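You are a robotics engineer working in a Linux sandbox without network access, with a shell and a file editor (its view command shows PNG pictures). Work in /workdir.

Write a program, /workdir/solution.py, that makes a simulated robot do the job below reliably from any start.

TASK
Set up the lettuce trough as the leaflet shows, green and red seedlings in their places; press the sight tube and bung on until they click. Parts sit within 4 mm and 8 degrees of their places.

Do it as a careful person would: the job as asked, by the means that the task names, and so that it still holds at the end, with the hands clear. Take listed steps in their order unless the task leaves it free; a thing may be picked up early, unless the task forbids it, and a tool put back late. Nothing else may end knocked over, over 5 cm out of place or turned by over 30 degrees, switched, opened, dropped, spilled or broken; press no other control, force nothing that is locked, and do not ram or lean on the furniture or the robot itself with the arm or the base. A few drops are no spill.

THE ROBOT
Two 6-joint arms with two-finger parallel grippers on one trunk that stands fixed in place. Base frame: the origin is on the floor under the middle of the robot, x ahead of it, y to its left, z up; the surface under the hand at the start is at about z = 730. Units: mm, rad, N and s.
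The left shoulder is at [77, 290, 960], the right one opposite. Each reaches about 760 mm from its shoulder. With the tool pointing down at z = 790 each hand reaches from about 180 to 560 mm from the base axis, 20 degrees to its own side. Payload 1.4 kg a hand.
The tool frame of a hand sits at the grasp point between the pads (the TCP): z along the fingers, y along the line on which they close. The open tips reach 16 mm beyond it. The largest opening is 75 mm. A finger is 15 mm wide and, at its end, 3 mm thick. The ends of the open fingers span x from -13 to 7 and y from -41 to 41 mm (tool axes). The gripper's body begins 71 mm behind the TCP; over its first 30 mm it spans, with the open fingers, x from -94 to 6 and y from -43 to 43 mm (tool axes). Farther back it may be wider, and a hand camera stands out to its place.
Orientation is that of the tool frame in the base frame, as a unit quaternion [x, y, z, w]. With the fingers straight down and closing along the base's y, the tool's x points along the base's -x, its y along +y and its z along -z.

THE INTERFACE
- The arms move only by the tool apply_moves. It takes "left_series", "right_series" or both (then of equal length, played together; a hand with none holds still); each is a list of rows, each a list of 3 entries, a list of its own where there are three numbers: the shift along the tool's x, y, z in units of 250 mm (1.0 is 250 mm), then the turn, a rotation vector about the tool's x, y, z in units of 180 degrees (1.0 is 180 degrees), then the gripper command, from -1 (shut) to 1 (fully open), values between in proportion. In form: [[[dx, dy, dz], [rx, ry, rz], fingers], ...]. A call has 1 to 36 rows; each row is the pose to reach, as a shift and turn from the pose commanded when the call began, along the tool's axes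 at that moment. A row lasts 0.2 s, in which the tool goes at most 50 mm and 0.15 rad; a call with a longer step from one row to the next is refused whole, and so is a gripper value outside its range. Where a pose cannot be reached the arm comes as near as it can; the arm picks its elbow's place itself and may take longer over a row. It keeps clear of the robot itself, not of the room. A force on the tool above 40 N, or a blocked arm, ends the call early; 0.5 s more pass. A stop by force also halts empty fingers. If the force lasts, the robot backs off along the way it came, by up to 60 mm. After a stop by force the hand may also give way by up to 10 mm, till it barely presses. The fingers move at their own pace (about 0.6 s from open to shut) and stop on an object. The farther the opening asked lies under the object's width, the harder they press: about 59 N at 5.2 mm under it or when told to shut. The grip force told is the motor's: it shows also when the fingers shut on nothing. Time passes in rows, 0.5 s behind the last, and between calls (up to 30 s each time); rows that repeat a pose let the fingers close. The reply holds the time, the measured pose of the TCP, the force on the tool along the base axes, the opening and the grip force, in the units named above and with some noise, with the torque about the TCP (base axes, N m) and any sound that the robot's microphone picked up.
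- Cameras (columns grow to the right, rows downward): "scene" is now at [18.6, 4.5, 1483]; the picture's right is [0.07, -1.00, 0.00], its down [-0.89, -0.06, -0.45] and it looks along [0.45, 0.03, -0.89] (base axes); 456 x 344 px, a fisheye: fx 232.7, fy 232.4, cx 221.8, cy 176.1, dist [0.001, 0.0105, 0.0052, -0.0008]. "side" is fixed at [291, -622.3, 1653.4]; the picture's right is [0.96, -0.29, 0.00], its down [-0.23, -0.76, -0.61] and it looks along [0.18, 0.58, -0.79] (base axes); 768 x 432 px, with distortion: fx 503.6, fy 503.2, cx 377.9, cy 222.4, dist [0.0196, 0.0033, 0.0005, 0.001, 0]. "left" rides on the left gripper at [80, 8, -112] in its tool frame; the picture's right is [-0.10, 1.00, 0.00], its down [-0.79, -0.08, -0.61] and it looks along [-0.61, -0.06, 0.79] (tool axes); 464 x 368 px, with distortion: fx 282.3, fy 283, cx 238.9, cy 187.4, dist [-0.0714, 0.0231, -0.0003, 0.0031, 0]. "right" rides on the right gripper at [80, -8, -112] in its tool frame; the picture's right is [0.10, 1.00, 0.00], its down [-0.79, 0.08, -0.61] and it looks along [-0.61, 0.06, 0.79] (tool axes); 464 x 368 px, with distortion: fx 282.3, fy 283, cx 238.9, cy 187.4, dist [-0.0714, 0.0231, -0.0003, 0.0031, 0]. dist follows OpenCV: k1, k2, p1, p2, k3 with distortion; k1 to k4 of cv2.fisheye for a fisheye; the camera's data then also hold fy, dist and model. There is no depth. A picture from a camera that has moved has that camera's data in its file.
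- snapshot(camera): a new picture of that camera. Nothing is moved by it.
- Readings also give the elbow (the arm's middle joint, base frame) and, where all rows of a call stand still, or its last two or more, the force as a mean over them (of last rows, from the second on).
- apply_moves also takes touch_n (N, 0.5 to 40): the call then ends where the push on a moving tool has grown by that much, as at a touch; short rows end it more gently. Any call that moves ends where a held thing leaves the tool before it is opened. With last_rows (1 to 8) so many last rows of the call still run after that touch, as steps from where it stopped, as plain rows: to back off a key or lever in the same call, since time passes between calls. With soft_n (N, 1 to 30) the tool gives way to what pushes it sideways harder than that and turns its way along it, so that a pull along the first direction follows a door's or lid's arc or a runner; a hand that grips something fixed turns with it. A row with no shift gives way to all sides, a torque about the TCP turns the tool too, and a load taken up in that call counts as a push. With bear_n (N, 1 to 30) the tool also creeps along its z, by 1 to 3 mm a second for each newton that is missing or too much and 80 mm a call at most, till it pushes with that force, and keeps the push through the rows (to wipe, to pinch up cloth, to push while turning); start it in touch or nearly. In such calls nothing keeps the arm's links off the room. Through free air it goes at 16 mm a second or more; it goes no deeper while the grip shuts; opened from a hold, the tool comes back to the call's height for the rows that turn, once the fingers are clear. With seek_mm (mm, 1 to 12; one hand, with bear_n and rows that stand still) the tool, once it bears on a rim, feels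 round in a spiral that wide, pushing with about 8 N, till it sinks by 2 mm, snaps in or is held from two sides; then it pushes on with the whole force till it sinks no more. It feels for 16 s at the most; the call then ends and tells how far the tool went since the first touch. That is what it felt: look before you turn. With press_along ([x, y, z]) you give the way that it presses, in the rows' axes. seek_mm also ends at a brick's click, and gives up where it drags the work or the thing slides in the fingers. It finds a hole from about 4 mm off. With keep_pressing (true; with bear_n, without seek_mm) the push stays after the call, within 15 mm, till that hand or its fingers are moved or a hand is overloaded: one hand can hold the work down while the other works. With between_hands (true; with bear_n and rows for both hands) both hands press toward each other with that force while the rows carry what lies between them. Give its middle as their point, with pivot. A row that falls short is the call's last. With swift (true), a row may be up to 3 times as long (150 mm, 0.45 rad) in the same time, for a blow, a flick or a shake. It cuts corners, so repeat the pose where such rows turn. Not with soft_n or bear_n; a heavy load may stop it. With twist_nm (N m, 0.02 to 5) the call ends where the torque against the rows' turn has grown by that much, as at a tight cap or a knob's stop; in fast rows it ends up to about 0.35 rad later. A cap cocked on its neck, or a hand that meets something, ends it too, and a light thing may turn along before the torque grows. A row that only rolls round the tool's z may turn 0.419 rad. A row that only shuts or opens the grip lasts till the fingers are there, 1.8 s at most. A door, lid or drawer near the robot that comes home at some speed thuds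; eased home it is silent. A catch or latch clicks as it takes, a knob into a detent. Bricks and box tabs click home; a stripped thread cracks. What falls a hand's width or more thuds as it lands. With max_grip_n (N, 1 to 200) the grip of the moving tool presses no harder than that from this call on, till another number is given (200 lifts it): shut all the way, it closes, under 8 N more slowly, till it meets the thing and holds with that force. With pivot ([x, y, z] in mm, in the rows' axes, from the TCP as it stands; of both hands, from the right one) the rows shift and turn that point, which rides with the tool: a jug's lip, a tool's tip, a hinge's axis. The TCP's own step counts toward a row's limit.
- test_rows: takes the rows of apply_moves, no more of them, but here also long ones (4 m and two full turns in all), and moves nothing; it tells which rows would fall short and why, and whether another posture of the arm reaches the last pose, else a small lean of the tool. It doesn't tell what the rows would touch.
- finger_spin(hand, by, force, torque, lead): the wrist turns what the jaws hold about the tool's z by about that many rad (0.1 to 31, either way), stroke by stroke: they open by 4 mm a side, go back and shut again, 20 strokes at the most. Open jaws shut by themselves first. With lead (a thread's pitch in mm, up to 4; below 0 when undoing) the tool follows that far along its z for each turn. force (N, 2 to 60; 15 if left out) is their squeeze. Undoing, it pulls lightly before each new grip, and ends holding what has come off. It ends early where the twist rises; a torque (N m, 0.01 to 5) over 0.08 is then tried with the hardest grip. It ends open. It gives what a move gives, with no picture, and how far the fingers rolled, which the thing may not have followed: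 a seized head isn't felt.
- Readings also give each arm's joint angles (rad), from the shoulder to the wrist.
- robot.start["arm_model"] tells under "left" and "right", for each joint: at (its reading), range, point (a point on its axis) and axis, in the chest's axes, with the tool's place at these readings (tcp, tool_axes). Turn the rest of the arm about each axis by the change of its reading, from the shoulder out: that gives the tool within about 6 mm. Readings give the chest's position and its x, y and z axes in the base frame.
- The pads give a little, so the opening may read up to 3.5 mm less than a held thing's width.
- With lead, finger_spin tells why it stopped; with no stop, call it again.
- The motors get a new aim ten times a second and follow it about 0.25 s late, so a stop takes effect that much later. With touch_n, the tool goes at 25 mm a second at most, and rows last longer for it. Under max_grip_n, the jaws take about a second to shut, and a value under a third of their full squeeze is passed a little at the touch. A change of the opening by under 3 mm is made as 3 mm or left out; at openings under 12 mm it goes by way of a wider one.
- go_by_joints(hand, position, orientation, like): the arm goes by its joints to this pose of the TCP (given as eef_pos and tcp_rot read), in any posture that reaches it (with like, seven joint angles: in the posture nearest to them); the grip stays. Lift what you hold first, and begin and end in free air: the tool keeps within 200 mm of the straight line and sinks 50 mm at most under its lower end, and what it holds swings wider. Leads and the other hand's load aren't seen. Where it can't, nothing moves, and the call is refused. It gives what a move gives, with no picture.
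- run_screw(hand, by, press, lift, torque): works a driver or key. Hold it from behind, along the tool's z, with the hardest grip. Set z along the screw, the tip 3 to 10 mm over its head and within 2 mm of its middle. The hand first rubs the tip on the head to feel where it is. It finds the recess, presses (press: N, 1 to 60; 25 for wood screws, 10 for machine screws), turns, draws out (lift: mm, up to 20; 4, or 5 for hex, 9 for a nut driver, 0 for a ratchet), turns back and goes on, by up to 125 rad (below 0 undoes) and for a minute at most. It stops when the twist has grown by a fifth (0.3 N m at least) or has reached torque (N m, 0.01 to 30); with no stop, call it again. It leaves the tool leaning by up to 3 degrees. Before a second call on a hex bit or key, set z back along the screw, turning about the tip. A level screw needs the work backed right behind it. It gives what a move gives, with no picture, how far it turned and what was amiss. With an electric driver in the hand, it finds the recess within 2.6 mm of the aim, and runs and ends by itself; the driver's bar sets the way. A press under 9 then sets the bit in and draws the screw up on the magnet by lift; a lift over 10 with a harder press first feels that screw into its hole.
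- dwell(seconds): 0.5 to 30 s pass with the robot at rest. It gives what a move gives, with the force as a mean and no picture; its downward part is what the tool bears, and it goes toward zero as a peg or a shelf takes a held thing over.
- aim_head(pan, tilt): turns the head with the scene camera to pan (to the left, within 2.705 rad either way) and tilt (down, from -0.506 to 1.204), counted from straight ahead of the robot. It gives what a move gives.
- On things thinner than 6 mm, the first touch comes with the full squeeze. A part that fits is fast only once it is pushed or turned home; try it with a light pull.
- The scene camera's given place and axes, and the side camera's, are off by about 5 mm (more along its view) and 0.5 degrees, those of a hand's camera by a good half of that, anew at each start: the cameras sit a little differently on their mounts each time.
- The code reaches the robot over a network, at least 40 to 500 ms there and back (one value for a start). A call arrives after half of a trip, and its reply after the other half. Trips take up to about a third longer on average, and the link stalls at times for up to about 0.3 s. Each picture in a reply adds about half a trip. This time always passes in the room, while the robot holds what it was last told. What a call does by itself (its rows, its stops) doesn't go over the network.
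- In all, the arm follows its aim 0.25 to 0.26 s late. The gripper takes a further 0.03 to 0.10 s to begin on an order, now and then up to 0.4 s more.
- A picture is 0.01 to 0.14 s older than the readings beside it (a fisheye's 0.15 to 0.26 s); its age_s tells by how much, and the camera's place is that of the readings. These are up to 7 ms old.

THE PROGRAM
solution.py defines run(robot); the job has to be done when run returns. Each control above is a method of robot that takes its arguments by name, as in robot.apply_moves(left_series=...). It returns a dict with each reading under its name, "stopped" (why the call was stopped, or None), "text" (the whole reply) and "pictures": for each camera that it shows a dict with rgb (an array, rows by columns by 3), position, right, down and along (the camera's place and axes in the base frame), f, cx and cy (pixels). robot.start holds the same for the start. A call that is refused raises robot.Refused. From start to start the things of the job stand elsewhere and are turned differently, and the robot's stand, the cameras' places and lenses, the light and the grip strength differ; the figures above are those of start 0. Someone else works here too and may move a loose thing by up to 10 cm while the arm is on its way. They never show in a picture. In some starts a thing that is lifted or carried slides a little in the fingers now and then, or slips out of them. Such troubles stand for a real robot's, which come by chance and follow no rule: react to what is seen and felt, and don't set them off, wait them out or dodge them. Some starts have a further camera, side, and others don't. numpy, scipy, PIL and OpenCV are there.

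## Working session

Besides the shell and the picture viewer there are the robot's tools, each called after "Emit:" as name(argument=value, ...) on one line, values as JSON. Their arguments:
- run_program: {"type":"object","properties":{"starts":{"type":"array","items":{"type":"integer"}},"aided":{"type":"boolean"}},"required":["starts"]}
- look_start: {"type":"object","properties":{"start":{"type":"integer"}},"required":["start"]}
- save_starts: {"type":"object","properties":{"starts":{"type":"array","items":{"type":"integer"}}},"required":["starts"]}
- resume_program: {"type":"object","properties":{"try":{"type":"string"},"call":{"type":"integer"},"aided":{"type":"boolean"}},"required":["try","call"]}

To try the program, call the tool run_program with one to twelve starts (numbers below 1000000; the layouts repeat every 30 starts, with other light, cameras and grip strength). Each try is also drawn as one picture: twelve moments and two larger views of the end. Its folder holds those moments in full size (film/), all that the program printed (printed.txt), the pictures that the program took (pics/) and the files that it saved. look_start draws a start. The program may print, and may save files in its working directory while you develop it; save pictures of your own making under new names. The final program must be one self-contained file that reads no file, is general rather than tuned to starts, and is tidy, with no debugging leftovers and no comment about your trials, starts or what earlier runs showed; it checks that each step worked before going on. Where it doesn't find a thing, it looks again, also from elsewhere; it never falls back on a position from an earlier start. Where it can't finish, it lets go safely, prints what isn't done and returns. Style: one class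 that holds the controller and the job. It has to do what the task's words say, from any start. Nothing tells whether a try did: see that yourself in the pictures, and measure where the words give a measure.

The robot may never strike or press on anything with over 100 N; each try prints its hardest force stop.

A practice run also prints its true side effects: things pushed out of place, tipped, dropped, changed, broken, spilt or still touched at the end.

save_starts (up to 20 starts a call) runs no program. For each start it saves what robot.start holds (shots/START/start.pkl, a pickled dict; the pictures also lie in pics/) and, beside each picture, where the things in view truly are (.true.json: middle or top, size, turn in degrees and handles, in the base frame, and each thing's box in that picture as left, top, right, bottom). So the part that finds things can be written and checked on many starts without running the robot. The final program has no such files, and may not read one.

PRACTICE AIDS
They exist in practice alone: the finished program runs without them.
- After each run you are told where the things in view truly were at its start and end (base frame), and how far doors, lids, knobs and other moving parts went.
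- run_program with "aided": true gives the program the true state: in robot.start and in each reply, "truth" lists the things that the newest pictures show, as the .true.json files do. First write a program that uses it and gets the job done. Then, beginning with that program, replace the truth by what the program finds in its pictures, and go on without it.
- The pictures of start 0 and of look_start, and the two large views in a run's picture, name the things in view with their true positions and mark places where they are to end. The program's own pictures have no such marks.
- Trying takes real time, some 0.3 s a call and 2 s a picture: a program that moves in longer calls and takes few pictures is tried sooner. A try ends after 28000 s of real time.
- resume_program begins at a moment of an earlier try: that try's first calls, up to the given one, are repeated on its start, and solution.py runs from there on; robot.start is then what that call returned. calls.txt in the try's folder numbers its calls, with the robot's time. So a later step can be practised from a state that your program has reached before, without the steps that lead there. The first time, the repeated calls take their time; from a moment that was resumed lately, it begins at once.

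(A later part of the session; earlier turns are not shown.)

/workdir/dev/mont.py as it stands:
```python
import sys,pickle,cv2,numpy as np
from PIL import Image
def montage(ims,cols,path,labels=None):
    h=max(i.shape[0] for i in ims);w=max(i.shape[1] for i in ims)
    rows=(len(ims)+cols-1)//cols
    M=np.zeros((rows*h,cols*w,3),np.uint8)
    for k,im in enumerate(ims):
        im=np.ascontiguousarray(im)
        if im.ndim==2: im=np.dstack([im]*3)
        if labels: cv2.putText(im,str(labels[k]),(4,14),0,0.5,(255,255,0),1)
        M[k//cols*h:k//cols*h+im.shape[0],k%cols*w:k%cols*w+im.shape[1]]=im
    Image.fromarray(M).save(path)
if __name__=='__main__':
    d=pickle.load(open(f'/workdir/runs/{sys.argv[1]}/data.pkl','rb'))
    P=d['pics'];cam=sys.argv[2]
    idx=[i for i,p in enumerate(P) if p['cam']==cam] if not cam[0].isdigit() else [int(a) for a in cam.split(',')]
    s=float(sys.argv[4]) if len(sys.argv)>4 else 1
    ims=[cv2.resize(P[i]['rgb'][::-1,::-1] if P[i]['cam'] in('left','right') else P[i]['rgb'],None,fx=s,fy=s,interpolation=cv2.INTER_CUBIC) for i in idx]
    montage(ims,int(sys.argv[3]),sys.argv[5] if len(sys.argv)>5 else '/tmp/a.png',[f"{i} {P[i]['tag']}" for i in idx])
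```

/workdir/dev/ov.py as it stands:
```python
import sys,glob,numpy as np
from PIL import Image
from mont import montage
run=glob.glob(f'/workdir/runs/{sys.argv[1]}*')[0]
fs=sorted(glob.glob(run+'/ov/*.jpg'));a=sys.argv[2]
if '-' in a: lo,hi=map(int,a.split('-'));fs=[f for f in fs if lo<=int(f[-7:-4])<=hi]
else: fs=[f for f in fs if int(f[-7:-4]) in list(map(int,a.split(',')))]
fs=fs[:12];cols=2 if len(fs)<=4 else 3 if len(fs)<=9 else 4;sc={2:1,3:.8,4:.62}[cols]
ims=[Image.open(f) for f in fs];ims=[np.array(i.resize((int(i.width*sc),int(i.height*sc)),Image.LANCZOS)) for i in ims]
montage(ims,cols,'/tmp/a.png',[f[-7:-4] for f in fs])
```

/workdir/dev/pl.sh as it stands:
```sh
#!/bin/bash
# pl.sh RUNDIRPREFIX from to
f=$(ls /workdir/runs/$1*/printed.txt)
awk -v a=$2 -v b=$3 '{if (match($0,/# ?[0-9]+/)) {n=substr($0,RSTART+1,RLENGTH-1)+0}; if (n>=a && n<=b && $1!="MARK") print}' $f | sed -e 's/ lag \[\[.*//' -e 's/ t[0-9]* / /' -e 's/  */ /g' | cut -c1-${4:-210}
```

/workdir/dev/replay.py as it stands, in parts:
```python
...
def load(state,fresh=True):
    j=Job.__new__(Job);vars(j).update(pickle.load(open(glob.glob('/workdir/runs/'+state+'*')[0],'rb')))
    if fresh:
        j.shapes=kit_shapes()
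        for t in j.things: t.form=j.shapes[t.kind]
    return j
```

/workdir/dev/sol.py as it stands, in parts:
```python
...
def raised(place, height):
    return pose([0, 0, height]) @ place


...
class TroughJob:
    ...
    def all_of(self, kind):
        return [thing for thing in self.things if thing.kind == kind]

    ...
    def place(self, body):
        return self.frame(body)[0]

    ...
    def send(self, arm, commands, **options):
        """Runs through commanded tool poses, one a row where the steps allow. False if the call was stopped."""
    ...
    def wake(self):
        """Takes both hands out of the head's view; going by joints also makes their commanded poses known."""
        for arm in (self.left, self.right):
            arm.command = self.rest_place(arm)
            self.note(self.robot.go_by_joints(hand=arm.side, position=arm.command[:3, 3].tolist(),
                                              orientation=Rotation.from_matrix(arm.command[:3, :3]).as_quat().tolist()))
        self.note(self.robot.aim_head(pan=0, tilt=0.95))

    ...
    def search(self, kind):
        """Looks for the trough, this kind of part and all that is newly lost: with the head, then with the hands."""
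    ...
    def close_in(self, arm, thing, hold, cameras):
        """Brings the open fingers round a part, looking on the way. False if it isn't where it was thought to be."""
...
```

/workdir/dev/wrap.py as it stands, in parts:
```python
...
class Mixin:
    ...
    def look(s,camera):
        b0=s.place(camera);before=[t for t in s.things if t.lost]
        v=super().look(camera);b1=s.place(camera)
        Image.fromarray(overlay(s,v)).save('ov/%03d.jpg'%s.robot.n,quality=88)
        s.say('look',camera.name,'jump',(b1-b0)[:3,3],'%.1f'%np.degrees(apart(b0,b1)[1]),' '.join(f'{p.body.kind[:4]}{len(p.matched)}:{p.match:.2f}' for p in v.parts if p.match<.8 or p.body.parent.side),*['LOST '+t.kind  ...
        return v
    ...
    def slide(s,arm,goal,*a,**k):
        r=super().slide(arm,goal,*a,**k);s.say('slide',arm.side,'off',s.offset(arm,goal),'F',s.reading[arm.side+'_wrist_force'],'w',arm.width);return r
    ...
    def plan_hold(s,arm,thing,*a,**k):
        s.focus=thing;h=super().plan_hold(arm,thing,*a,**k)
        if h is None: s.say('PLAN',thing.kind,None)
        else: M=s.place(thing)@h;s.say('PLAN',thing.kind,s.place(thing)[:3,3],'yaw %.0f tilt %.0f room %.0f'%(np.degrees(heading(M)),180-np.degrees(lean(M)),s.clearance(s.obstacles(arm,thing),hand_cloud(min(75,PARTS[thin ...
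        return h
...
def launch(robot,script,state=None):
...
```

View /tmp/a.png

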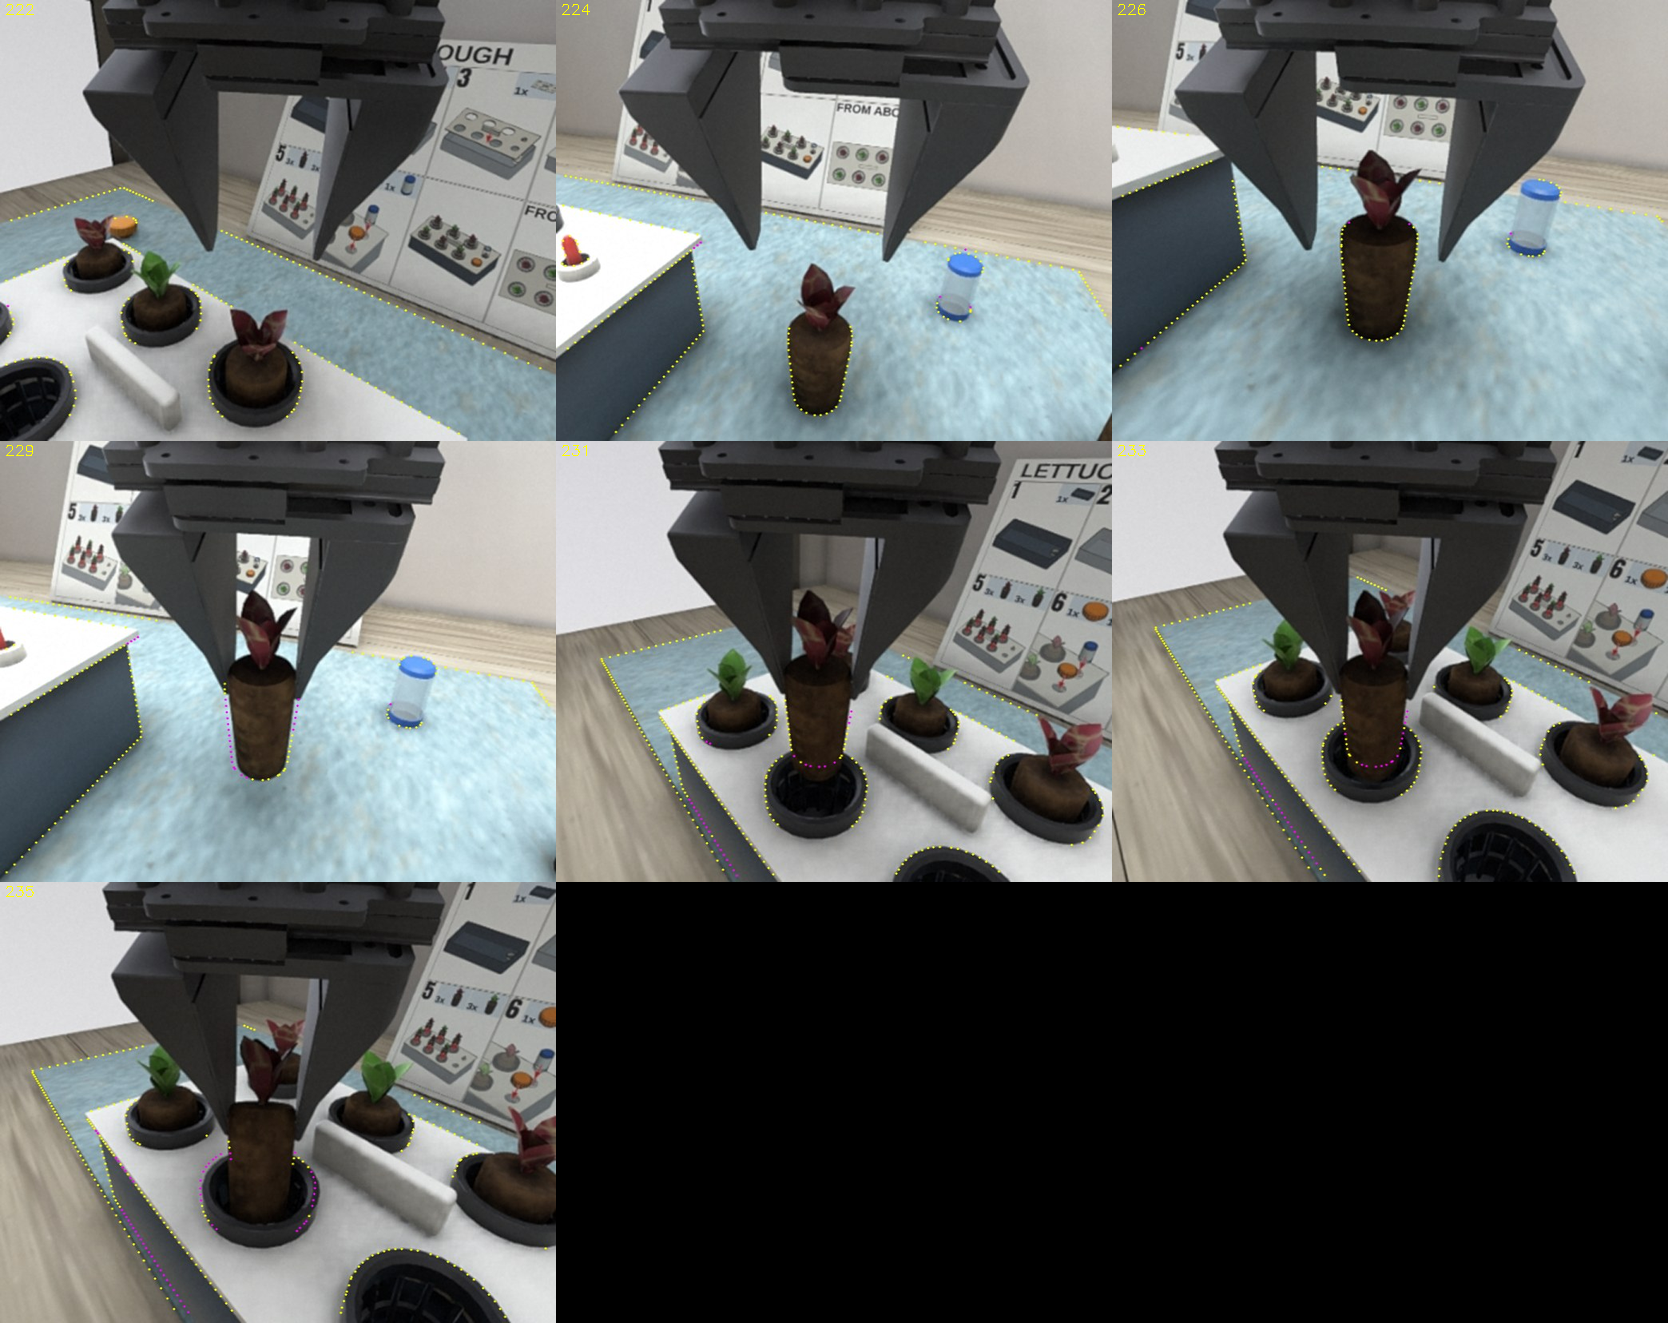

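```bash
cd /workdir/dev; ./pl.sh 025_start3 182 210 230; echo; grep -h "fingers (0, 6)" ../runs/02*/printed.txt | awk '{print $6,$8}' | tr '\n' ';'; python3 ov.py 025_start3 184-207; ls ../runs/025_start3; tail -30 ../runs/025_start3/printed.txt | cut -c1-200
```

```text
#182 look right jump [ 0.3 0.1 -0.1] 0.1 seed38:0.95 | seedling true [ -22. -310. 69.] tilt 0 err [ 1.3 -0.4 -0.1] lean 0.9
#183 travel right [543.1 66.8 881.1] off [-0.5 -0.5 -0.2] w 29.9
#184 look right jump [ 0.6 -0.1 -0.1] 0.4 seed39:0.74 | seedling true [ 42. 30. 133.] tilt 1 err [ 2.2 0.2 -0.7] lean 0.2
#184 misfit seedling [-0.1 -0.2 53.7] lean 0.2 
#185 slide right off [ 0.1 -0.1 1.9] F [1.1, 1.7, -0.2] w 29.9
#186 look right jump [ 1.1 -0.4 -0.4] 0.1 cup13:0.77 seed9:0.78 | seedling true [43. 29. 98.] tilt 1 err [ 3.7 2.1 -0.3] lean 5.0
#186 misfit seedling [ 4.9 2.9 19.2] lean 5.0 
#188 rubbed
#189 look right jump [ 0.3 1. -0.3] 0.1 cup10:0.50 cup8:0.75 cup13:0.77 seed4:0.75 | seedling true [37. 26. 87.] tilt 4 err [2.9 1.6 0. ] lean 1.8
#189 misfit seedling [-5.2 -3.7 8.4] lean 1.7 
#190 settle right off [-1.5 2.4 -7. ] ang 0.8
#191 look right jump [-0.4 0.6 -0.4] 0.3 cup25:0.64 seed19:0.74 | seedling true [ 38. 31. 120.] tilt 5 err [ 4.2 2.9 -0.4] lean 3.7
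#191 misfit seedling [ 0.4 4. 41. ] lean 3.8 
#192 settle right off [-16.5 -0.3 -1.4] ang 0.2
#193 look right jump [0.2 0.2 0.1] 0.1 seed34:0.38 cup21:0.62 | seedling true [ 27. 18. 127.] tilt 1 err [ 4.5 2.5 -0.9] lean 0.2
#193 misfit seedling [-12.9 -10.1 47.5] lean 0.2 
#194 settle right off [-14.8 -0.5 2.8] ang 0.5
#195 look right jump [0.3 0.2 0.2] 0.1 cup22:0.68 seed32:0.62 | seedling true [ 28. 19. 131.] tilt 1 err [ 5.2 2.9 -0.6] lean 0.4
#195 misfit seedling [-10.8 -8.7 51.8] lean 0.5 
#196 settle right off [-17.3 -0.2 -0.9] ang 0.3
#197 look right jump [ 0.3 0.1 -0.3] 0.1 seed32:0.47 cup19:0.79 | seedling true [ 25. 17. 127.] tilt 1 err [ 5.6 3.2 -0.8] lean 0.4
#197 misfit seedling [-13.9 -10.4 47.6] lean 0.3 
#198 settle right off [-15.7 -0.7 0.9] ang 0.2
#199 look right jump [ 0.6 0.1 -0.2] 0.1 cup22:0.73 seed30:0.57 | seedling true [ 27. 18. 129.] tilt 1 err [ 5.6 3. -0.7] lean 0.1
#199 misfit seedling [-11.6 -9.6 49.6] lean 0.2 
#200 settle right off [-14.9 0.2 1.5] ang 0.4
#201 look right jump [ 0.4 -0.3 -0.1] 0.1 seed30:0.47 | seedling true [ 27. 18. 130.] tilt 1 err [ 5.5 3.6 -1.1] lean 0.2
#201 misfit seedling [-11.6 -8.9 50.3] lean 0.3 
#202 settle right off [-15.1 0.1 0.7] ang 0.1
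#203 look right jump [ 0. -0.3 -0.3] 0.1 seed36:0.61 | seedling true [ 27. 18. 129.] tilt 1 err [2.4 1.5 1.6] lean 6.9
#203 misfit seedling [-18.4 -14. 52.2] lean 6.9 
#204 settle right off [-0.6 0.5 -4.2] ang 0.6
#205 look right jump [ 0.8 0. -0.6] 0.1 seed37:0.57 | seedling true [ 42. 29. 121.] tilt 6 err [1.9 1.7 1.8] lean 1.0
#205 misfit seedling [-0.8 -0.3 44.2] lean 0.9 
#206 slide right off [-0.2 -0.1 0.2] F [1.6, -0.1, 0.1] w 29.9
#207 look right jump [0.1 0.5 0.1] 0.1 cup14:0.79 seed10:0.80 | seedling true [42. 30. 96.] tilt 7 err [2.2 0.6 2.2] lean 0.3
#207 misfit seedling [ 0.1 0.2 19.6] lean 0.3 
#208 fingers (43.9, 6) w 43.8 f 0.1
#209 slide right off [-0.7 -0.2 -4.1] F [-0.9, 0.1, 0.4] w 43.8
#210 look right jump [-0.2 -0.1 -0. ] 0.2 | seedling true [42. 29. 79.] tilt 0 err [ 2.2 1.6 -0.4] lean 0.1
#210 leaves {'red': 0.01, 'green': 0.58}
#210 ==== END 9 OK
#210 ==== STEP 10 seedling green [-44. 108. -21.]
#210 PLAN seedling [ 563.1 -271.2 739.1] yaw 3 tilt 38 room 22 real 491

w f;w f;w f;w f;w f;w f;w f;w f;w f;w f;w f;w f;w f;w f;w f;w f;w f;w f;w f;w f;w f;w f;w f;w f;w f;w f;w f;w f;w f;w f;calls.txt
film
film.png
log.pkl
ov
pics
printed.txt
s00_012.pkl
s01_031.pkl
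s02_067.pkl
s03_084.pkl
s04_098.pkl
s05_112.pkl
s06_128.pkl
s07_144.pkl
s08_158.pkl
s09_175.pkl
s10_210.pkl
s11_224.pkl
s12_238.pkl
s13_252.pkl
s14_266.pkl
s15_286.pkl
solution.py
MARK s15_286 call 286
#286 t551 PLAN tube [ 662.7 -270.7  739.3] yaw 3 tilt 35 room 27 real 652
#287 t559 travel left [260.  450.  979.3] off [-0.7 -0.1 -3.2] w 66.4
#288 t565 travel right [ 659.  -270.9  817.1] off [ 2.8 -1.5  4.2] w 48.7
#289 t565 look right jump [0.3 0.1 0.8] 0.2   | tube true [ 157. -310.   23.] tilt 0 err [ 1.  -0.4 -0.5] lean 0.0
#290 t568 settle right off [ 1.  -0.8  2.6] ang 0.5 lag [[-9, -27, -22, -20, -14, -11], [8, 23, 12, 19, 12, 11]]
#291 t568 look right jump [ 0.6 -0.1 -0.3] 0.1   | tube true [ 157. -310.   23.] tilt 0 err [ 1.  -0.4 -0.5] lean 0.0
#292 t570 fingers (0, 45) w 22.9 f 41.6
#293 t572 slide right off [ 0.1 -0.6 -1.7] F [0.4, -0.3, -0.1] w 22.9
#294 t572 look right jump [ 0.2  0.1 -0.4] 0.1 tube27:0.89  | tube true [ 157. -311.   51.] tilt 0 err [ 0.9 -0.5 -0.2] lean 0.2
#295 t577 travel right [532.4 -79.1 881.6] off [ 0.1 -0.5 -0.4] w 22.9
#296 t577 look right jump [ 0.7  0.1 -0.7] 0.1 tube27:0.93  | tube true [  30. -118.  124.] tilt 0 err [ 1.2  0.6 -0.6] lean 0.5
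#296 t577 misfit tube [ 1.2  0.1 28.7] lean 0.5 
#297 t580 settle right off [ 0.8 -1.2  0.7] ang 0.2 lag [[-9, -28, -22, -19, -14, -11], [9, 23, 12, 19, 12, 11]]
#298 t580 look right jump [ 0.5  0.3 -0.6] 0.1 trou15:0.73 tube27:0.93  | tube true [  30. -118.  110.] tilt 0 err [ 1.9  0.3 -1.2] lean 0.3
#298 t580 misfit tube [ 1.9 -0.3 14.1] lean 0.4 
#299 t582 slide right off [ 1.2 -0.6  6. ] F [-1.8, -1.0, 1.7] w 22.9
#300 t582 look right jump [0.2 0.1 0. ] 0.1 trou17:0.71 tube27:0.85  | tube true [  30. -118.  102.] tilt 0 err [ 1.9  0.6 -1.3] lean 0.4
#300 t582 misfit tube [ 1.9 -0.   6. ] lean 0.5 
#301 t591 rubbed
#302 t591 look right jump [ 0.3  0.4 -0.3] 0.2 tube27:0.85  | tube true [  29. -118.   98.] tilt 1 err [ 1.6  0.8 -0.3] lean 0.2
#302 t591 misfit tube [0.4 0.1 3. ] lean 0.2 
   # 306 TEXT ['heard: snap', 'stopped in row 4 (right hand): the arm was blocked; the commanded pose is now the measured one']
#307 t597 fingers (36.9, 45) w 37.1 f 0.0
#308 t599 slide right off [-4.4  0.4 -9. ] F [1.7, -0.3, 0.3] w 37.1
#309 t599 look right jump [ 0.7 -0.3 -0.1] 0.2 trou13:0.77 cup6:0.67  | tube true [  28. -118.   95.] tilt 0 err [ 2.2  0.8 -0.6] lean 0.1
#309 t599 misfit tube [ 0.1  0.1 -0.3] lean 0.1 
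#309 t599 ==== END 15 OK
#310 t605 travel right [ 260.  -450.   979.4] off [-0.6 -0.5  2.4] w 55.1
real 748 sim 605 calls 310
```

View /tmp/a.png

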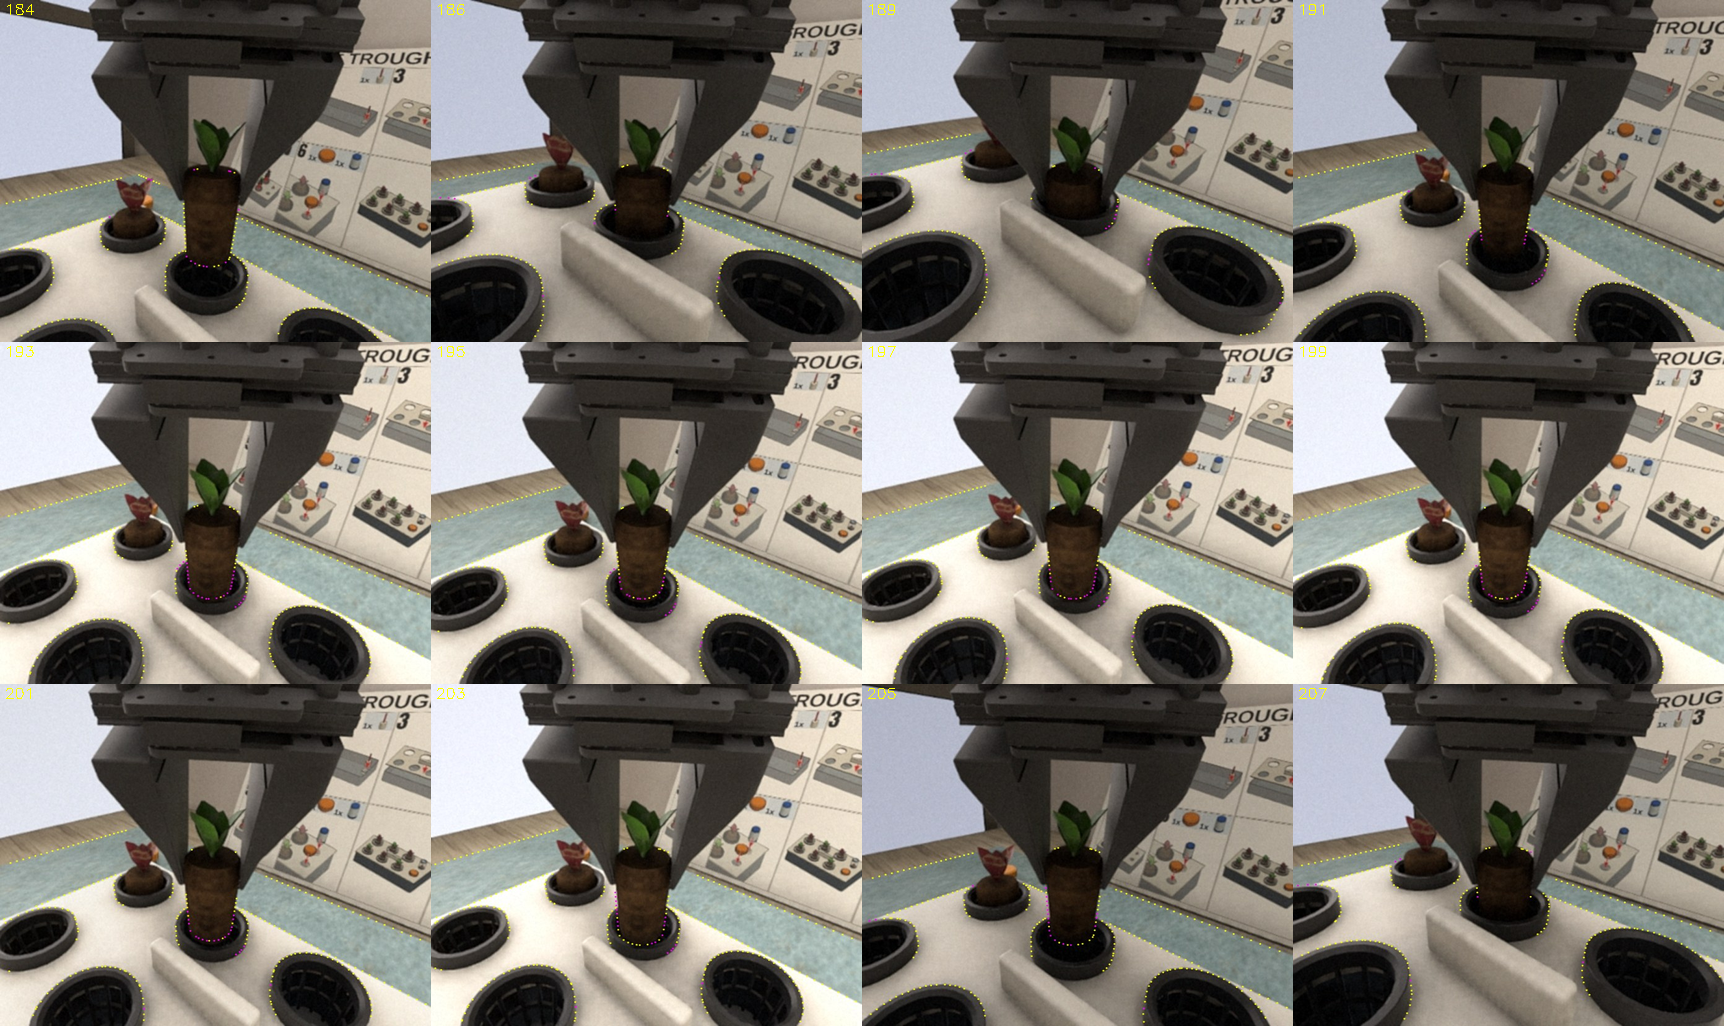

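```bash
cd /workdir/dev; grep -h "fingers (0, 6)" ../runs/02*/printed.txt | awk '{print $7,$9}' | tr '\n' ';'; python3 - <<'E'
import pickle
for r,calls in (('025_start2',(226,229,235,300)),('025_start3',(186,189,210))):
    L=pickle.load(open(f'/workdir/runs/{r}/log.pkl','rb'))['log']
    for c in calls:
        T=L[c-1][2].get('truth')
        if T:
            T=T['things'] if isinstance(T,dict) else T
            print(r,c,[t for t in T if 'seedling' in t['name']][:6])
    keys=set()
    for n,k,rp in L:
        T=rp.get('truth')
        if T:
            if isinstance(T,dict): keys|={('top',k) for k in T}; T=T['things']
            for t in T: keys|=set(t)
    print(keys)
L=pickle.load(open(f'/workdir/runs/025_start2/log.pkl','rb'))['log']
print(L[226][2]['text'][:1500])
E
```

```text
30.0 7.6;30.4 6.3;30.0 4.9;30.4 6.5;30.0 5.7;30.0 5.9;30.0 6.8;30.2 7.6;29.6 7.7;30.0 6.4;29.6 8.1;30.0 7.4;30.0 9.0;30.0 7.7;30.0 6.4;29.6 7.9;27.0 3.7;30.0 7.7;29.9 7.3;29.9 7.3;29.6 7.0;29.6 7.1;26.1 15.7;29.6 4.6;29.7 7.5;29.7 7.1;29.7 6.9;29.4 5.3;29.7 6.4;29.7 7.0;025_start2 226 [{'name': 'green lettuce seedling', 'centre': [522.0, 72.0, 818.0], 'size': [32.0, 32.0, 77.0], 'yaw': -56.0, 'tilt': 0, 'foot_top_z': [780.0, 857.0]}, {'name': 'red lettuce seedling', 'centre': [525.0, 151.0, 818.0], 'size': [32.0, 32.0, 77.0], 'yaw': -12.0, 'tilt': 0, 'foot_top_z': [780.0, 857.0]}, {'name': 'green lettuce seedling', 'centre': [432.0, 148.0, 818.0], 'size': [32.0, 32.0, 77.0], 'yaw': 57.0, 'tilt': 0, 'foot_top_z': [780.0, 857.0]}, {'name': 'red lettuce seedling', 'centre': [523.0, -7.0, 818.0], 'size': [32.0, 32.0, 77.0], 'yaw': 98.0, 'tilt': 0, 'foot_top_z': [780.0, 857.0]}, {'name': 'green lettuce seedling', 'centre': [539.0, -342.0, 777.0], 'size': [32.0, 32.0, 77.0], 'yaw': 110.0, 'tilt':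 0, 'foot_top_z': [739.0, 816.0]}, {'name': 'red lettuce seedling', 'centre': [538.0, -192.0, 777.0], 'size': [32.0, 32.0, 77.0], 'yaw': 160.0, 'tilt': 0, 'foot_top_z': [739.0, 816.0]}]
025_start2 229 [{'name': 'green lettuce seedling', 'centre': [522.0, 72.0, 818.0], 'size': [32.0, 32.0, 77.0], 'yaw': -56.0, 'tilt': 0, 'foot_top_z': [780.0, 857.0]}, {'name': 'red lettuce seedling', 'centre': [525.0, 151.0, 818.0], 'size': [32.0, 32.0, 77.0], 'yaw': -12.0, 'tilt': 0, 'foot_top_z': [780.0, 857.0]}, {'name': 'green lettuce seedling', 'centre': [432.0, 148.0, 818.0], 'size': [32.0, 32.0, 77.0], 'yaw': 57.0, 'tilt': 0, 'foot_top_z': [780.0, 857.0]}, {'name': 'red lettuce seedling', 'centre': [523.0, -7.0, 818.0], 'size': [32.0, 32.0, 77.0], 'yaw': 98.0, 'tilt': 0, 'foot_top_z': [780.0, 857.0]}, {'name': 'green lettuce seedling', 'centre': [539.0, -342.0, 777.0], 'size': [32.0, 32.0, 77.0], 'yaw': 110.0, 'tilt': 0, 'foot_top_z': [739.0, 816.0]}, {'name': 'red lettuce seedling', 'centre': [536.0, -191.0, 805.0], 'size': [32.0, 32.0, 77.0], 'yaw': 161.0, 'tilt': 1, 'foot_top_z': [766.0, 844.0]}]
025_start2 235 [{'name': 'green lettuce seedling', 'centre': [522.0, 72.0, 818.0], 'size': [32.0, 32.0, 77.0], 'yaw': -56.0, 'tilt': 0, 'foot_top_z': [780.0, 857.0]}, {'name': 'red lettuce seedling', 'centre': [525.0, 151.0, 818.0], 'size': [32.0, 32.0, 77.0], 'yaw': -12.0, 'tilt': 0, 'foot_top_z': [780.0, 857.0]}, {'name': 'green lettuce seedling', 'centre': [432.0, 148.0, 818.0], 'size': [32.0, 32.0, 77.0], 'yaw': 57.0, 'tilt': 0, 'foot_top_z': [780.0, 857.0]}, {'name': 'red lettuce seedling', 'centre': [523.0, -7.0, 818.0], 'size': [32.0, 32.0, 77.0], 'yaw': 98.0, 'tilt': 0, 'foot_top_z': [780.0, 857.0]}, {'name': 'green lettuce seedling', 'centre': [539.0, -342.0, 777.0], 'size': [32.0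, 32.0, 77.0], 'yaw': 110.0, 'tilt': 0, 'foot_top_z': [739.0, 816.0]}, {'name': 'red lettuce seedling', 'centre': [439.0, 75.0, 842.0], 'size': [32.0, 32.0, 77.0], 'yaw': -170.0, 'tilt': 23, 'foot_top_z': [798.0, 886.0]}]
025_start2 300 [{'name': 'green lettuce seedling', 'centre': [521.0, 71.0, 818.0], 'size': [32.0, 32.0, 77.0], 'yaw': -56.0, 'tilt': 0, 'foot_top_z': [780.0, 857.0]}, {'name': 'red lettuce seedling', 'centre': [524.0, 150.0, 818.0], 'size': [32.0, 32.0, 77.0], 'yaw': -12.0, 'tilt': 0, 'foot_top_z': [780.0, 857.0]}, {'name': 'green lettuce seedling', 'centre': [431.0, 147.0, 818.0], 'size': [32.0, 32.0, 77.0], 'yaw': 57.0, 'tilt': 0, 'foot_top_z': [780.0, 857.0]}, {'name': 'red lettuce seedling', 'centre': [522.0, -8.0, 818.0], 'size': [32.0, 32.0, 77.0], 'yaw': 98.0, 'tilt': 0, 'foot_top_z': [780.0, 857.0]}, {'name': 'green lettuce seedling', 'centre': [539.0, -342.0, 777.0], 'size': [32.0, 32.0, 77.0], 'yaw': 110.0, 'tilt': 0, 'foot_top_z': [739.0, 816.0]}, {'name': 'red lettuce seedling', 'centre': [430.0, 68.0, 835.0], 'size': [32.0, 32.0, 77.0], 'yaw': 131.0, 'tilt': 91, 'foot_top_z': [812.0, 858.0]}]
{'centre', 'size', 'name', 'yaw', 'foot_top_z', 'tilt'}
025_start3 186 [{'name': 'green lettuce seedling', 'centre': [531.0, 59.0, 837.0], 'size': [32.0, 32.0, 77.0], 'yaw': -57.0, 'tilt': 1, 'foot_top_z': [798.0, 876.0]}, {'name': 'red lettuce seedling', 'centre': [530.0, 137.0, 818.0], 'size': [32.0, 32.0, 77.0], 'yaw': -11.0, 'tilt': 0, 'foot_top_z': [780.0, 857.0]}, {'name': 'green lettuce seedling', 'centre': [545.0, -280.0, 777.0], 'size': [32.0, 32.0, 77.0], 'yaw': 10.0, 'tilt': 0, 'foot_top_z': [739.0, 816.0]}, {'name': 'red lettuce seedling', 'centre': [465.0, -355.0, 777.0], 'size': [32.0, 32.0, 77.0], 'yaw': 60.0, 'tilt': 0, 'foot_top_z': [739.0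, 816.0]}, {'name': 'green lettuce seedling', 'centre': [545.0, -355.0, 777.0], 'size': [32.0, 32.0, 77.0], 'yaw': 110.0, 'tilt': 0, 'foot_top_z': [739.0, 816.0]}, {'name': 'red lettuce seedling', 'centre': [545.0, -205.0, 777.0], 'size': [32.0, 32.0, 77.0], 'yaw': 160.0, 'tilt': 0, 'foot_top_z': [739.0, 816.0]}]
025_start3 189 [{'name': 'green lettuce seedling', 'centre': [525.0, 56.0, 826.0], 'size': [32.0, 32.0, 77.0], 'yaw': -58.0, 'tilt': 4, 'foot_top_z': [786.0, 866.0]}, {'name': 'red lettuce seedling', 'centre': [530.0, 136.0, 818.0], 'size': [32.0, 32.0, 77.0], 'yaw': -11.0, 'tilt': 0, 'foot_top_z': [780.0, 857.0]}, {'name': 'green lettuce seedling', 'centre': [545.0, -280.0, 777.0], 'size': [32.0, 32.0, 77.0], 'yaw': 10.0, 'tilt': 0, 'foot_top_z': [739.0, 816.0]}, {'name': 'red lettuce seedling', 'centre': [465.0, -355.0, 777.0], 'size': [32.0, 32.0, 77.0], 'yaw': 60.0, 'tilt': 0, 'foot_top_z': [739.0, 816.0]}, {'name': 'green lettuce seedling', 'centre': [545.0, -355.0, 777.0], 'size': [32.0, 32.0, 77.0], 'yaw': 110.0, 'tilt': 0, 'foot_top_z': [739.0, 816.0]}, {'name': 'red lettuce seedling', 'centre': [545.0, -205.0, 777.0], 'size': [32.0, 32.0, 77.0], 'yaw': 160.0, 'tilt': 0, 'foot_top_z': [739.0, 816.0]}]
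025_start3 210 [{'name': 'green lettuce seedling', 'centre': [530.0, 59.0, 818.0], 'size': [32.0, 32.0, 77.0], 'yaw': -57.0, 'tilt': 0, 'foot_top_z': [780.0, 857.0]}, {'name': 'red lettuce seedling', 'centre': [530.0, 136.0, 818.0], 'size': [32.0, 32.0, 77.0], 'yaw': -11.0, 'tilt': 0, 'foot_top_z': [780.0, 857.0]}, {'name': 'green lettuce seedling', 'centre': [545.0, -280.0, 777.0], 'size': [32.0, 32.0, 77.0], 'yaw': 10.0, 'tilt': 0, 'foot_top_z': [739.0, 816.0]}, {'name': 'red lettuce seedling', 'centre': [465.0, -355.0, 777.0], 'size': [32.0, 32.0, 77.0], 'yaw': 60.0, 'tilt': 0, 'foot_top_z': [739.0, 816.0]}, {'name': 'green lettuce seedling', 'centre': [545.0, -355.0, 777.0], 'size': [32.0, 32.0, 77.0], 'yaw': 110.0, 'tilt': 0, 'foot_top_z': [739.0, 816.0]}, {'name': 'red lettuce seedling', 'centre': [545.0, -205.0, 777.0], 'size': [32.0, 32.0, 77.0], 'yaw': 160.0, 'tilt': 0, 'foot_top_z': [739.0, 816.0]}]
{'centre', 'size', 'name', 'yaw', 'foot_top_z', 'tilt'}
time: 487.4
left_eef_pos: [243.1, 451.4, 980.6]
left_tcp_rot: [0.028, 1.0, -0.011, -0.003]
left_wrist_force: [0.7, 0.1, 0.2]
left_mean force: [0.1, 0.19, 0.1]
left_ft_torque: [0.01, 0.03, 0.04]
left_gripper_width: 75.1
left_grasp_force: 0.0
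left_joint angles: [-0.59, 0.014, 0.0, 1.81, 1.337, 1.555, -0.646]
left_elbow: [79.8, 312.9, 1223.9]
right_eef_pos: [539.7, -189.4, 790.5]
right_tcp_rot: [-0.087, 0.972, 0.012, 0.22]
right_wrist_force: [0.5, 0.0, -0.5]
right_mean force: [1.04, 0.35, 0.08]
right_ft_torque: [-0.03, 0.06, -0.03]
right_gripper_width: 27.0
right_grasp_force: 3.7
right_joint angles: [0.236, 0.787, 0.0, 1.518, 0.394, 1.609, 0.049]
right_elbow: [261.0, -252.0, 1146.0]
right joints allow a turn about the tool's z of: [2.094, -2.094]
chest position: [-0.1, -0.1, 959.9]
chest axes: [[1.0, 0.0, 0.0], [0.0, 1.0, 0.0], [0.0, 0.0, 1.0]]
head pan, tilt: [-0.002, 0.949]
```

```bash
cd /workdir/dev; grep -n "w 26.1" ../runs/025_start3/printed.txt | head -3; for g in 10 40 45 200; do echo "grip $g"; grep -h "fingers (0, $g)" ../runs/02*/printed.txt | awk '{print $7,$9}' | tr '\n' ';'; echo; done; python3 - <<'E'
import pickle,glob
for r in sorted(glob.glob('/workdir/runs/025_*')):
    L=pickle.load(open(f'{r}/log.pkl','rb'))['log']
    out=[]
    for i,(n,k,rp) in enumerate(L):
        if k.get('max_grip_n')==6:
            side='right' if 'right_series' in k else 'left'
            if k[side+'_series'][0][2]==-1: out.append((i+1,round(rp['time']-L[i-1][2]['time'],2),rp[side+'_gripper_width'],rp[side+'_grasp_force'],L[i+1][2][side+'_gripper_width'],L[i+1][2][side+'_grasp_force']))
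    print(r,out)
E
./pl.sh 025_start3 252 266 200
```

```text
367:#243 t467 fingers (0, 6) w 26.1 f 15.7
grip 10
48.2 9.5;46.9 9.0;48.5 9.4;46.5 9.9;48.8 8.1;47.2 6.8;47.2 8.7;48.8 8.3;48.8 7.6;47.6 8.5;46.8 11.2;47.8 9.3;47.4 8.6;48.8 9.8;48.8 10.3;48.5 11.0;47.0 8.6;47.4 7.9;47.3 8.8;49.3 8.1;49.3 8.6;47.3 9.5;47.0 9.6;47.6 7.7;47.2 7.9;46.9 9.7;49.0 7.8;48.6 9.3;46.5 9.3;46.9 7.1;46.9 9.6;
grip 40
4.8 35.5;4.6 49.7;4.8 35.6;4.8 35.5;4.9 52.3;4.9 50.8;
grip 45
23.1 41.6;23.0 40.6;22.9 40.8;22.9 41.6;23.1 43.5;
grip 200
69.6 52.4;34.3 51.6;69.6 58.5;34.4 58.6;69.6 58.7;34.4 59.3;69.6 52.1;34.5 52.3;69.6 51.3;34.6 50.7;
#252 look right jump [ 0.2 -0.1 -0.3] 0.1 trou22:0.45 | seedling true [-44. 29. 79.] tilt 0 err [ 0. 1.6 -0.3] lean 0.1
#252 leaves {'red': 0.51, 'green': 0.0}
#252 ==== END 12 OK
#252 ==== STEP 13 seedling green [-44. -48. -21.]
#252 PLAN seedling [ 563.5 -346.5 739.2] yaw -5 tilt 20 room 40 real 579
#253 travel right [ 564. -346.6 847.3] off [-0.2 0.5 1.9] w 55.7
#254 look right jump [0.4 0.6 0.2] 0.2 | seedling true [ 57. -385. 38.] tilt 0 err [ 1.4 -0.8 0.5] lean 0.0
#255 settle right off [ 1.6 -0.9 0.1] ang 0.3
#256 look right jump [ 0.7 0.5 -0.1] 0.1 | seedling true [ 57. -385. 38.] tilt 0 err [ 1.4 -0.8 0.5] lean 0.0
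#257 fingers (0, 6) w 29.6 f 4.6
#258 slide right off [-2. -0.3 -1.7] F [0.3, 0.0, -0.1] w 29.6
#259 look right jump [ 0.1 0.4 -0.6] 0.1 seed37:0.89 | seedling true [ 54. -385. 66.] tilt 0 err [ 2.5 -0.5 -0.7] lean 0.7
#260 travel right [461.7 -7.2 884.7] off [-0.2 -0.7 -0.9] w 29.6
#261 look right jump [ 0.6 -0.2 -0.3] 0.2 seed36:0.53 trou42:0.45 | seedling true [-45. -50. 132.] tilt 0 err [ 2.2 1.4 -0.5] lean 0.3
#261 misfit seedling [ 1. -1.4 52.8] lean 0.3 
#262 slide right off [ 1.1 0.1 -1. ] F [-1.0, -0.2, -1.2] w 29.6
#263 look right jump [ 0.3 -0.2 -0.4] 0.1 trou54:0.54 cup7:0.71 seed9:0.44 | seedling true [-45. -48. 92.] tilt 0 err [ 2.2 1.2 -0.7] lean 0.3
#263 misfit seedling [ 1. 0.8 12.6] lean 0.3 
#264 fingers (43.6, 6) w 43.8 f 0.0
#265 slide right off [-0.2 -0.3 0.9] F [0.5, 0.0, 0.1] w 43.8
#266 look right jump [-0.1 -0.1 -0.4] 0.1 trou36:0.44 | seedling true [-45. -48. 79.] tilt 0 err [ 1.1 0.6 -0.2] lean 0.1
#266 leaves {'red': 0.02, 'green': 0.38}
#266 ==== END 13 OK
#266 ==== STEP 14 bung None [ -30. -118. 2.5]
#266 PLAN bung [659.8 309.6 739.2] yaw 1 tilt 29 room 17 real 607Traceback (most recent call last):
  File "<stdin>", line 8, in <module>
KeyError: 'time'
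```

```bash
cd /workdir/dev; python3 - <<'E'
import pickle,glob
for r in sorted(glob.glob('/workdir/runs/025_*')):
    L=pickle.load(open(f'{r}/log.pkl','rb'))['log']
    out=[];t=0
    for i,(n,k,rp) in enumerate(L):
        if k.get('max_grip_n')==6:
            side='right' if 'right_series' in k else 'left'
            if k[side+'_series'][0][2]==-1: out.append((i+1,round(rp['time']-t,2),rp[side+'_gripper_width'],rp[side+'_grasp_force'],L[i+1][2][side+'_gripper_width'],L[i+1][2][side+'_grasp_force']))
        t=rp.get('time',t)
    print(r,out)
E
./pl.sh 025_start3 238 252 200;  python3 ov.py 025_start3 240-252
```

```text
/workdir/runs/025_start0 [(166, 3.4, 30.0, 6.8, 30.0, 7.1), (196, 3.4, 30.2, 7.6, 30.2, 6.5), (210, 3.4, 29.6, 7.7, 29.6, 7.0), (224, 3.6, 30.0, 6.4, 29.8, 6.3), (238, 3.5, 29.6, 8.1, 29.6, 8.1), (252, 3.3, 30.0, 7.4, 30.0, 7.0)]
/workdir/runs/025_start2 [(165, 3.7, 30.0, 9.0, 30.0, 9.4), (179, 3.7, 30.0, 7.7, 30.0, 8.3), (193, 3.5, 30.0, 6.4, 30.0, 6.6), (213, 3.8, 29.6, 7.9, 29.6, 7.3), (227, 3.9, 27.0, 3.7, 27.4, 5.9), (304, 3.6, 30.0, 7.7, 30.0, 8.1)]
/workdir/runs/025_start3 [(166, 3.3, 29.9, 7.3, 29.9, 7.3), (180, 3.3, 29.9, 7.3, 29.9, 7.1), (215, 3.3, 29.6, 7.0, 29.6, 7.0), (229, 3.3, 29.6, 7.1, 29.6, 7.6), (243, 3.8, 26.1, 15.7, 26.7, 5.8), (257, 3.7, 29.6, 4.6, 29.6, 4.2)]
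/workdir/runs/025_start4 [(158, 3.5, 29.7, 7.5, 29.7, 7.6), (176, 3.5, 29.7, 7.1, 29.7, 7.3), (190, 3.6, 29.7, 6.9, 29.7, 7.2), (208, 4.0, 29.4, 5.3, 29.4, 5.8), (228, 3.4, 29.7, 6.4, 29.7, 7.1), (246, 3.4, 29.7, 7.0, 29.7, 7.0)]
#238 look right jump [ 0.3 0. -0.2] 0.2 | seedling true [ 43. -47. 79.] tilt 0 err [ 1.2 -0.4 -0.4] lean 0.1
#238 leaves {'red': 0.64, 'green': 0.0}
#238 ==== END 11 OK
#238 ==== STEP 12 seedling red [-44. 30. -21.]
#238 PLAN seedling [ 562.9 -195.7 739.3] yaw 12 tilt 26 room 33 real 547
#239 travel right [ 561.8 -195.9 847.4] off [ 1.4 -0.6 -2.2] w 55.7
#240 look right jump [-0.4 0. 1.1] 0.2 | seedling true [ 57. -235. 38.] tilt 0 err [ 1.4 -0.1 0.5] lean 0.0
#241 settle right off [ 0.5 -0.3 0. ] ang 0.1
#242 look right jump [-0.1 0.5 -0.5] 0.1 trou41:0.61 | seedling true [ 57. -235. 38.] tilt 0 err [ 1.4 -0. 0.5] lean 0.0
#243 fingers (0, 6) w 26.1 f 15.7
#244 slide right off [-0.6 -0.3 -1.4] F [-0.7, 0.4, -0.3] w 26.7
#245 look right jump [ 0. 0. -0.2] 0.1 seed37:0.30 | seedling true [ 56. -235. 67.] tilt 0 err [ 1.8 0.4 -0.1] lean 0.1
#246 travel right [458.6 68.7 883.3] off [-0.3 -1.1 -0.9] w 26.7
#247 look right jump [ 1.2 -0.2 -0.9] 0.3 seed39:0.33 trou29:0.45 | seedling true [-45. 29. 131.] tilt 0 err [ 2.3 0.7 -0.3] lean 0.2
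#247 misfit seedling [ 1.1 -0.9 51.9] lean 0.1 
#248 slide right off [ 0.6 -1.3 0.5] F [0.5, -0.6, -0.5] w 26.7
#249 look right jump [ 0.9 -0.3 -0.3] 0.1 trou41:0.39 seed9:0.89 | seedling true [-44. 29. 95.] tilt 0 err [ 2.3 1. -1.5] lean 0.2
#249 misfit seedling [ 2.3 -0.5 14.8] lean 0.2 
#250 fingers (40.7, 6) w 40.6 f 0.0
#251 slide right off [-1.1 -0.5 -0.2] F [-0.2, 0.0, -0.6] w 40.6
#252 look right jump [ 0.2 -0.1 -0.3] 0.1 trou22:0.45 | seedling true [-44. 29. 79.] tilt 0 err [ 0. 1.6 -0.3] lean 0.1
#252 leaves {'red': 0.51, 'green': 0.0}
#252 ==== END 12 OK
#252 ==== STEP 13 seedling green [-44. -48. -21.]
#252 PLAN seedling [ 563.5 -346.5 739.2] yaw -5 tilt 20 room 40 real 579
```

View /tmp/a.png

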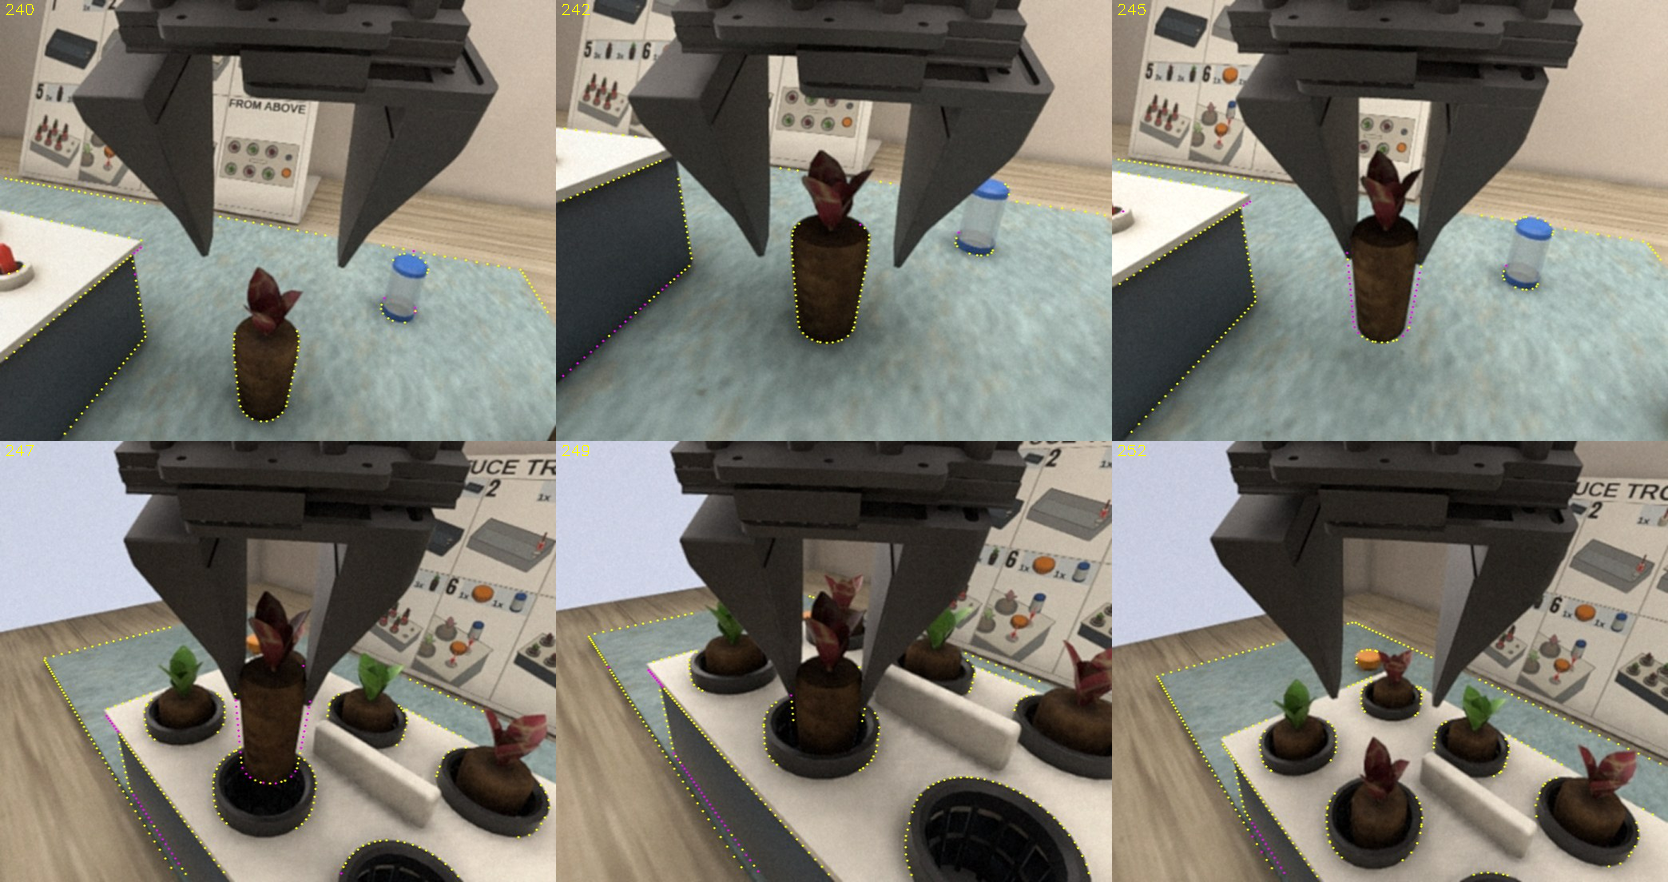

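```bash
cd /workdir/dev; cat > /workdir/solution.py <<'E'
import sys
sys.path.insert(0,'/workdir/dev')
from wrap import *
def script(j):
    j.wake();j.search('seedling')
    arm=j.right
    def grip(a,lim):
        t=j.reading['time'];arm.opening=a
        j.send(arm,[arm.command]*2,max_grip_n=lim);w=arm.width;f=j.reading['right_grasp_force'];t=j.reading['time']-t
        fs=[]
        for _ in range(2):
            j.send(arm,[arm.command]*2);fs.append((arm.width,j.reading['right_grasp_force']))
        print('GRIP ask',a,'lim',lim,'t %.1f'%t,w,f,fs)
        arm.opening=40;j.send(arm,[arm.command]*2,max_grip_n=lim)
    ths=sorted(j.all_of('seedling'),key=lambda t:np.hypot(*j.place(t)[:2,3]))
    for n,th in enumerate(ths[:3]):
        hold=j.plan_hold(arm,th,j.place(th));arm.opening=56
        if not j.close_in(arm,th,hold,[arm.camera]): continue
        lim=[200,6,10][n]
        for a in (31.5,31,30.5,30,29.6,29.3,29,28.6,28.2,27.8,27.4,27,26.5,29.6): grip(a,lim)
        j.look(arm.camera)
        j.slide(arm,raised(j.place(arm),70))
def run(robot): launch(robot,script)
E
```

```text
(no output)
```

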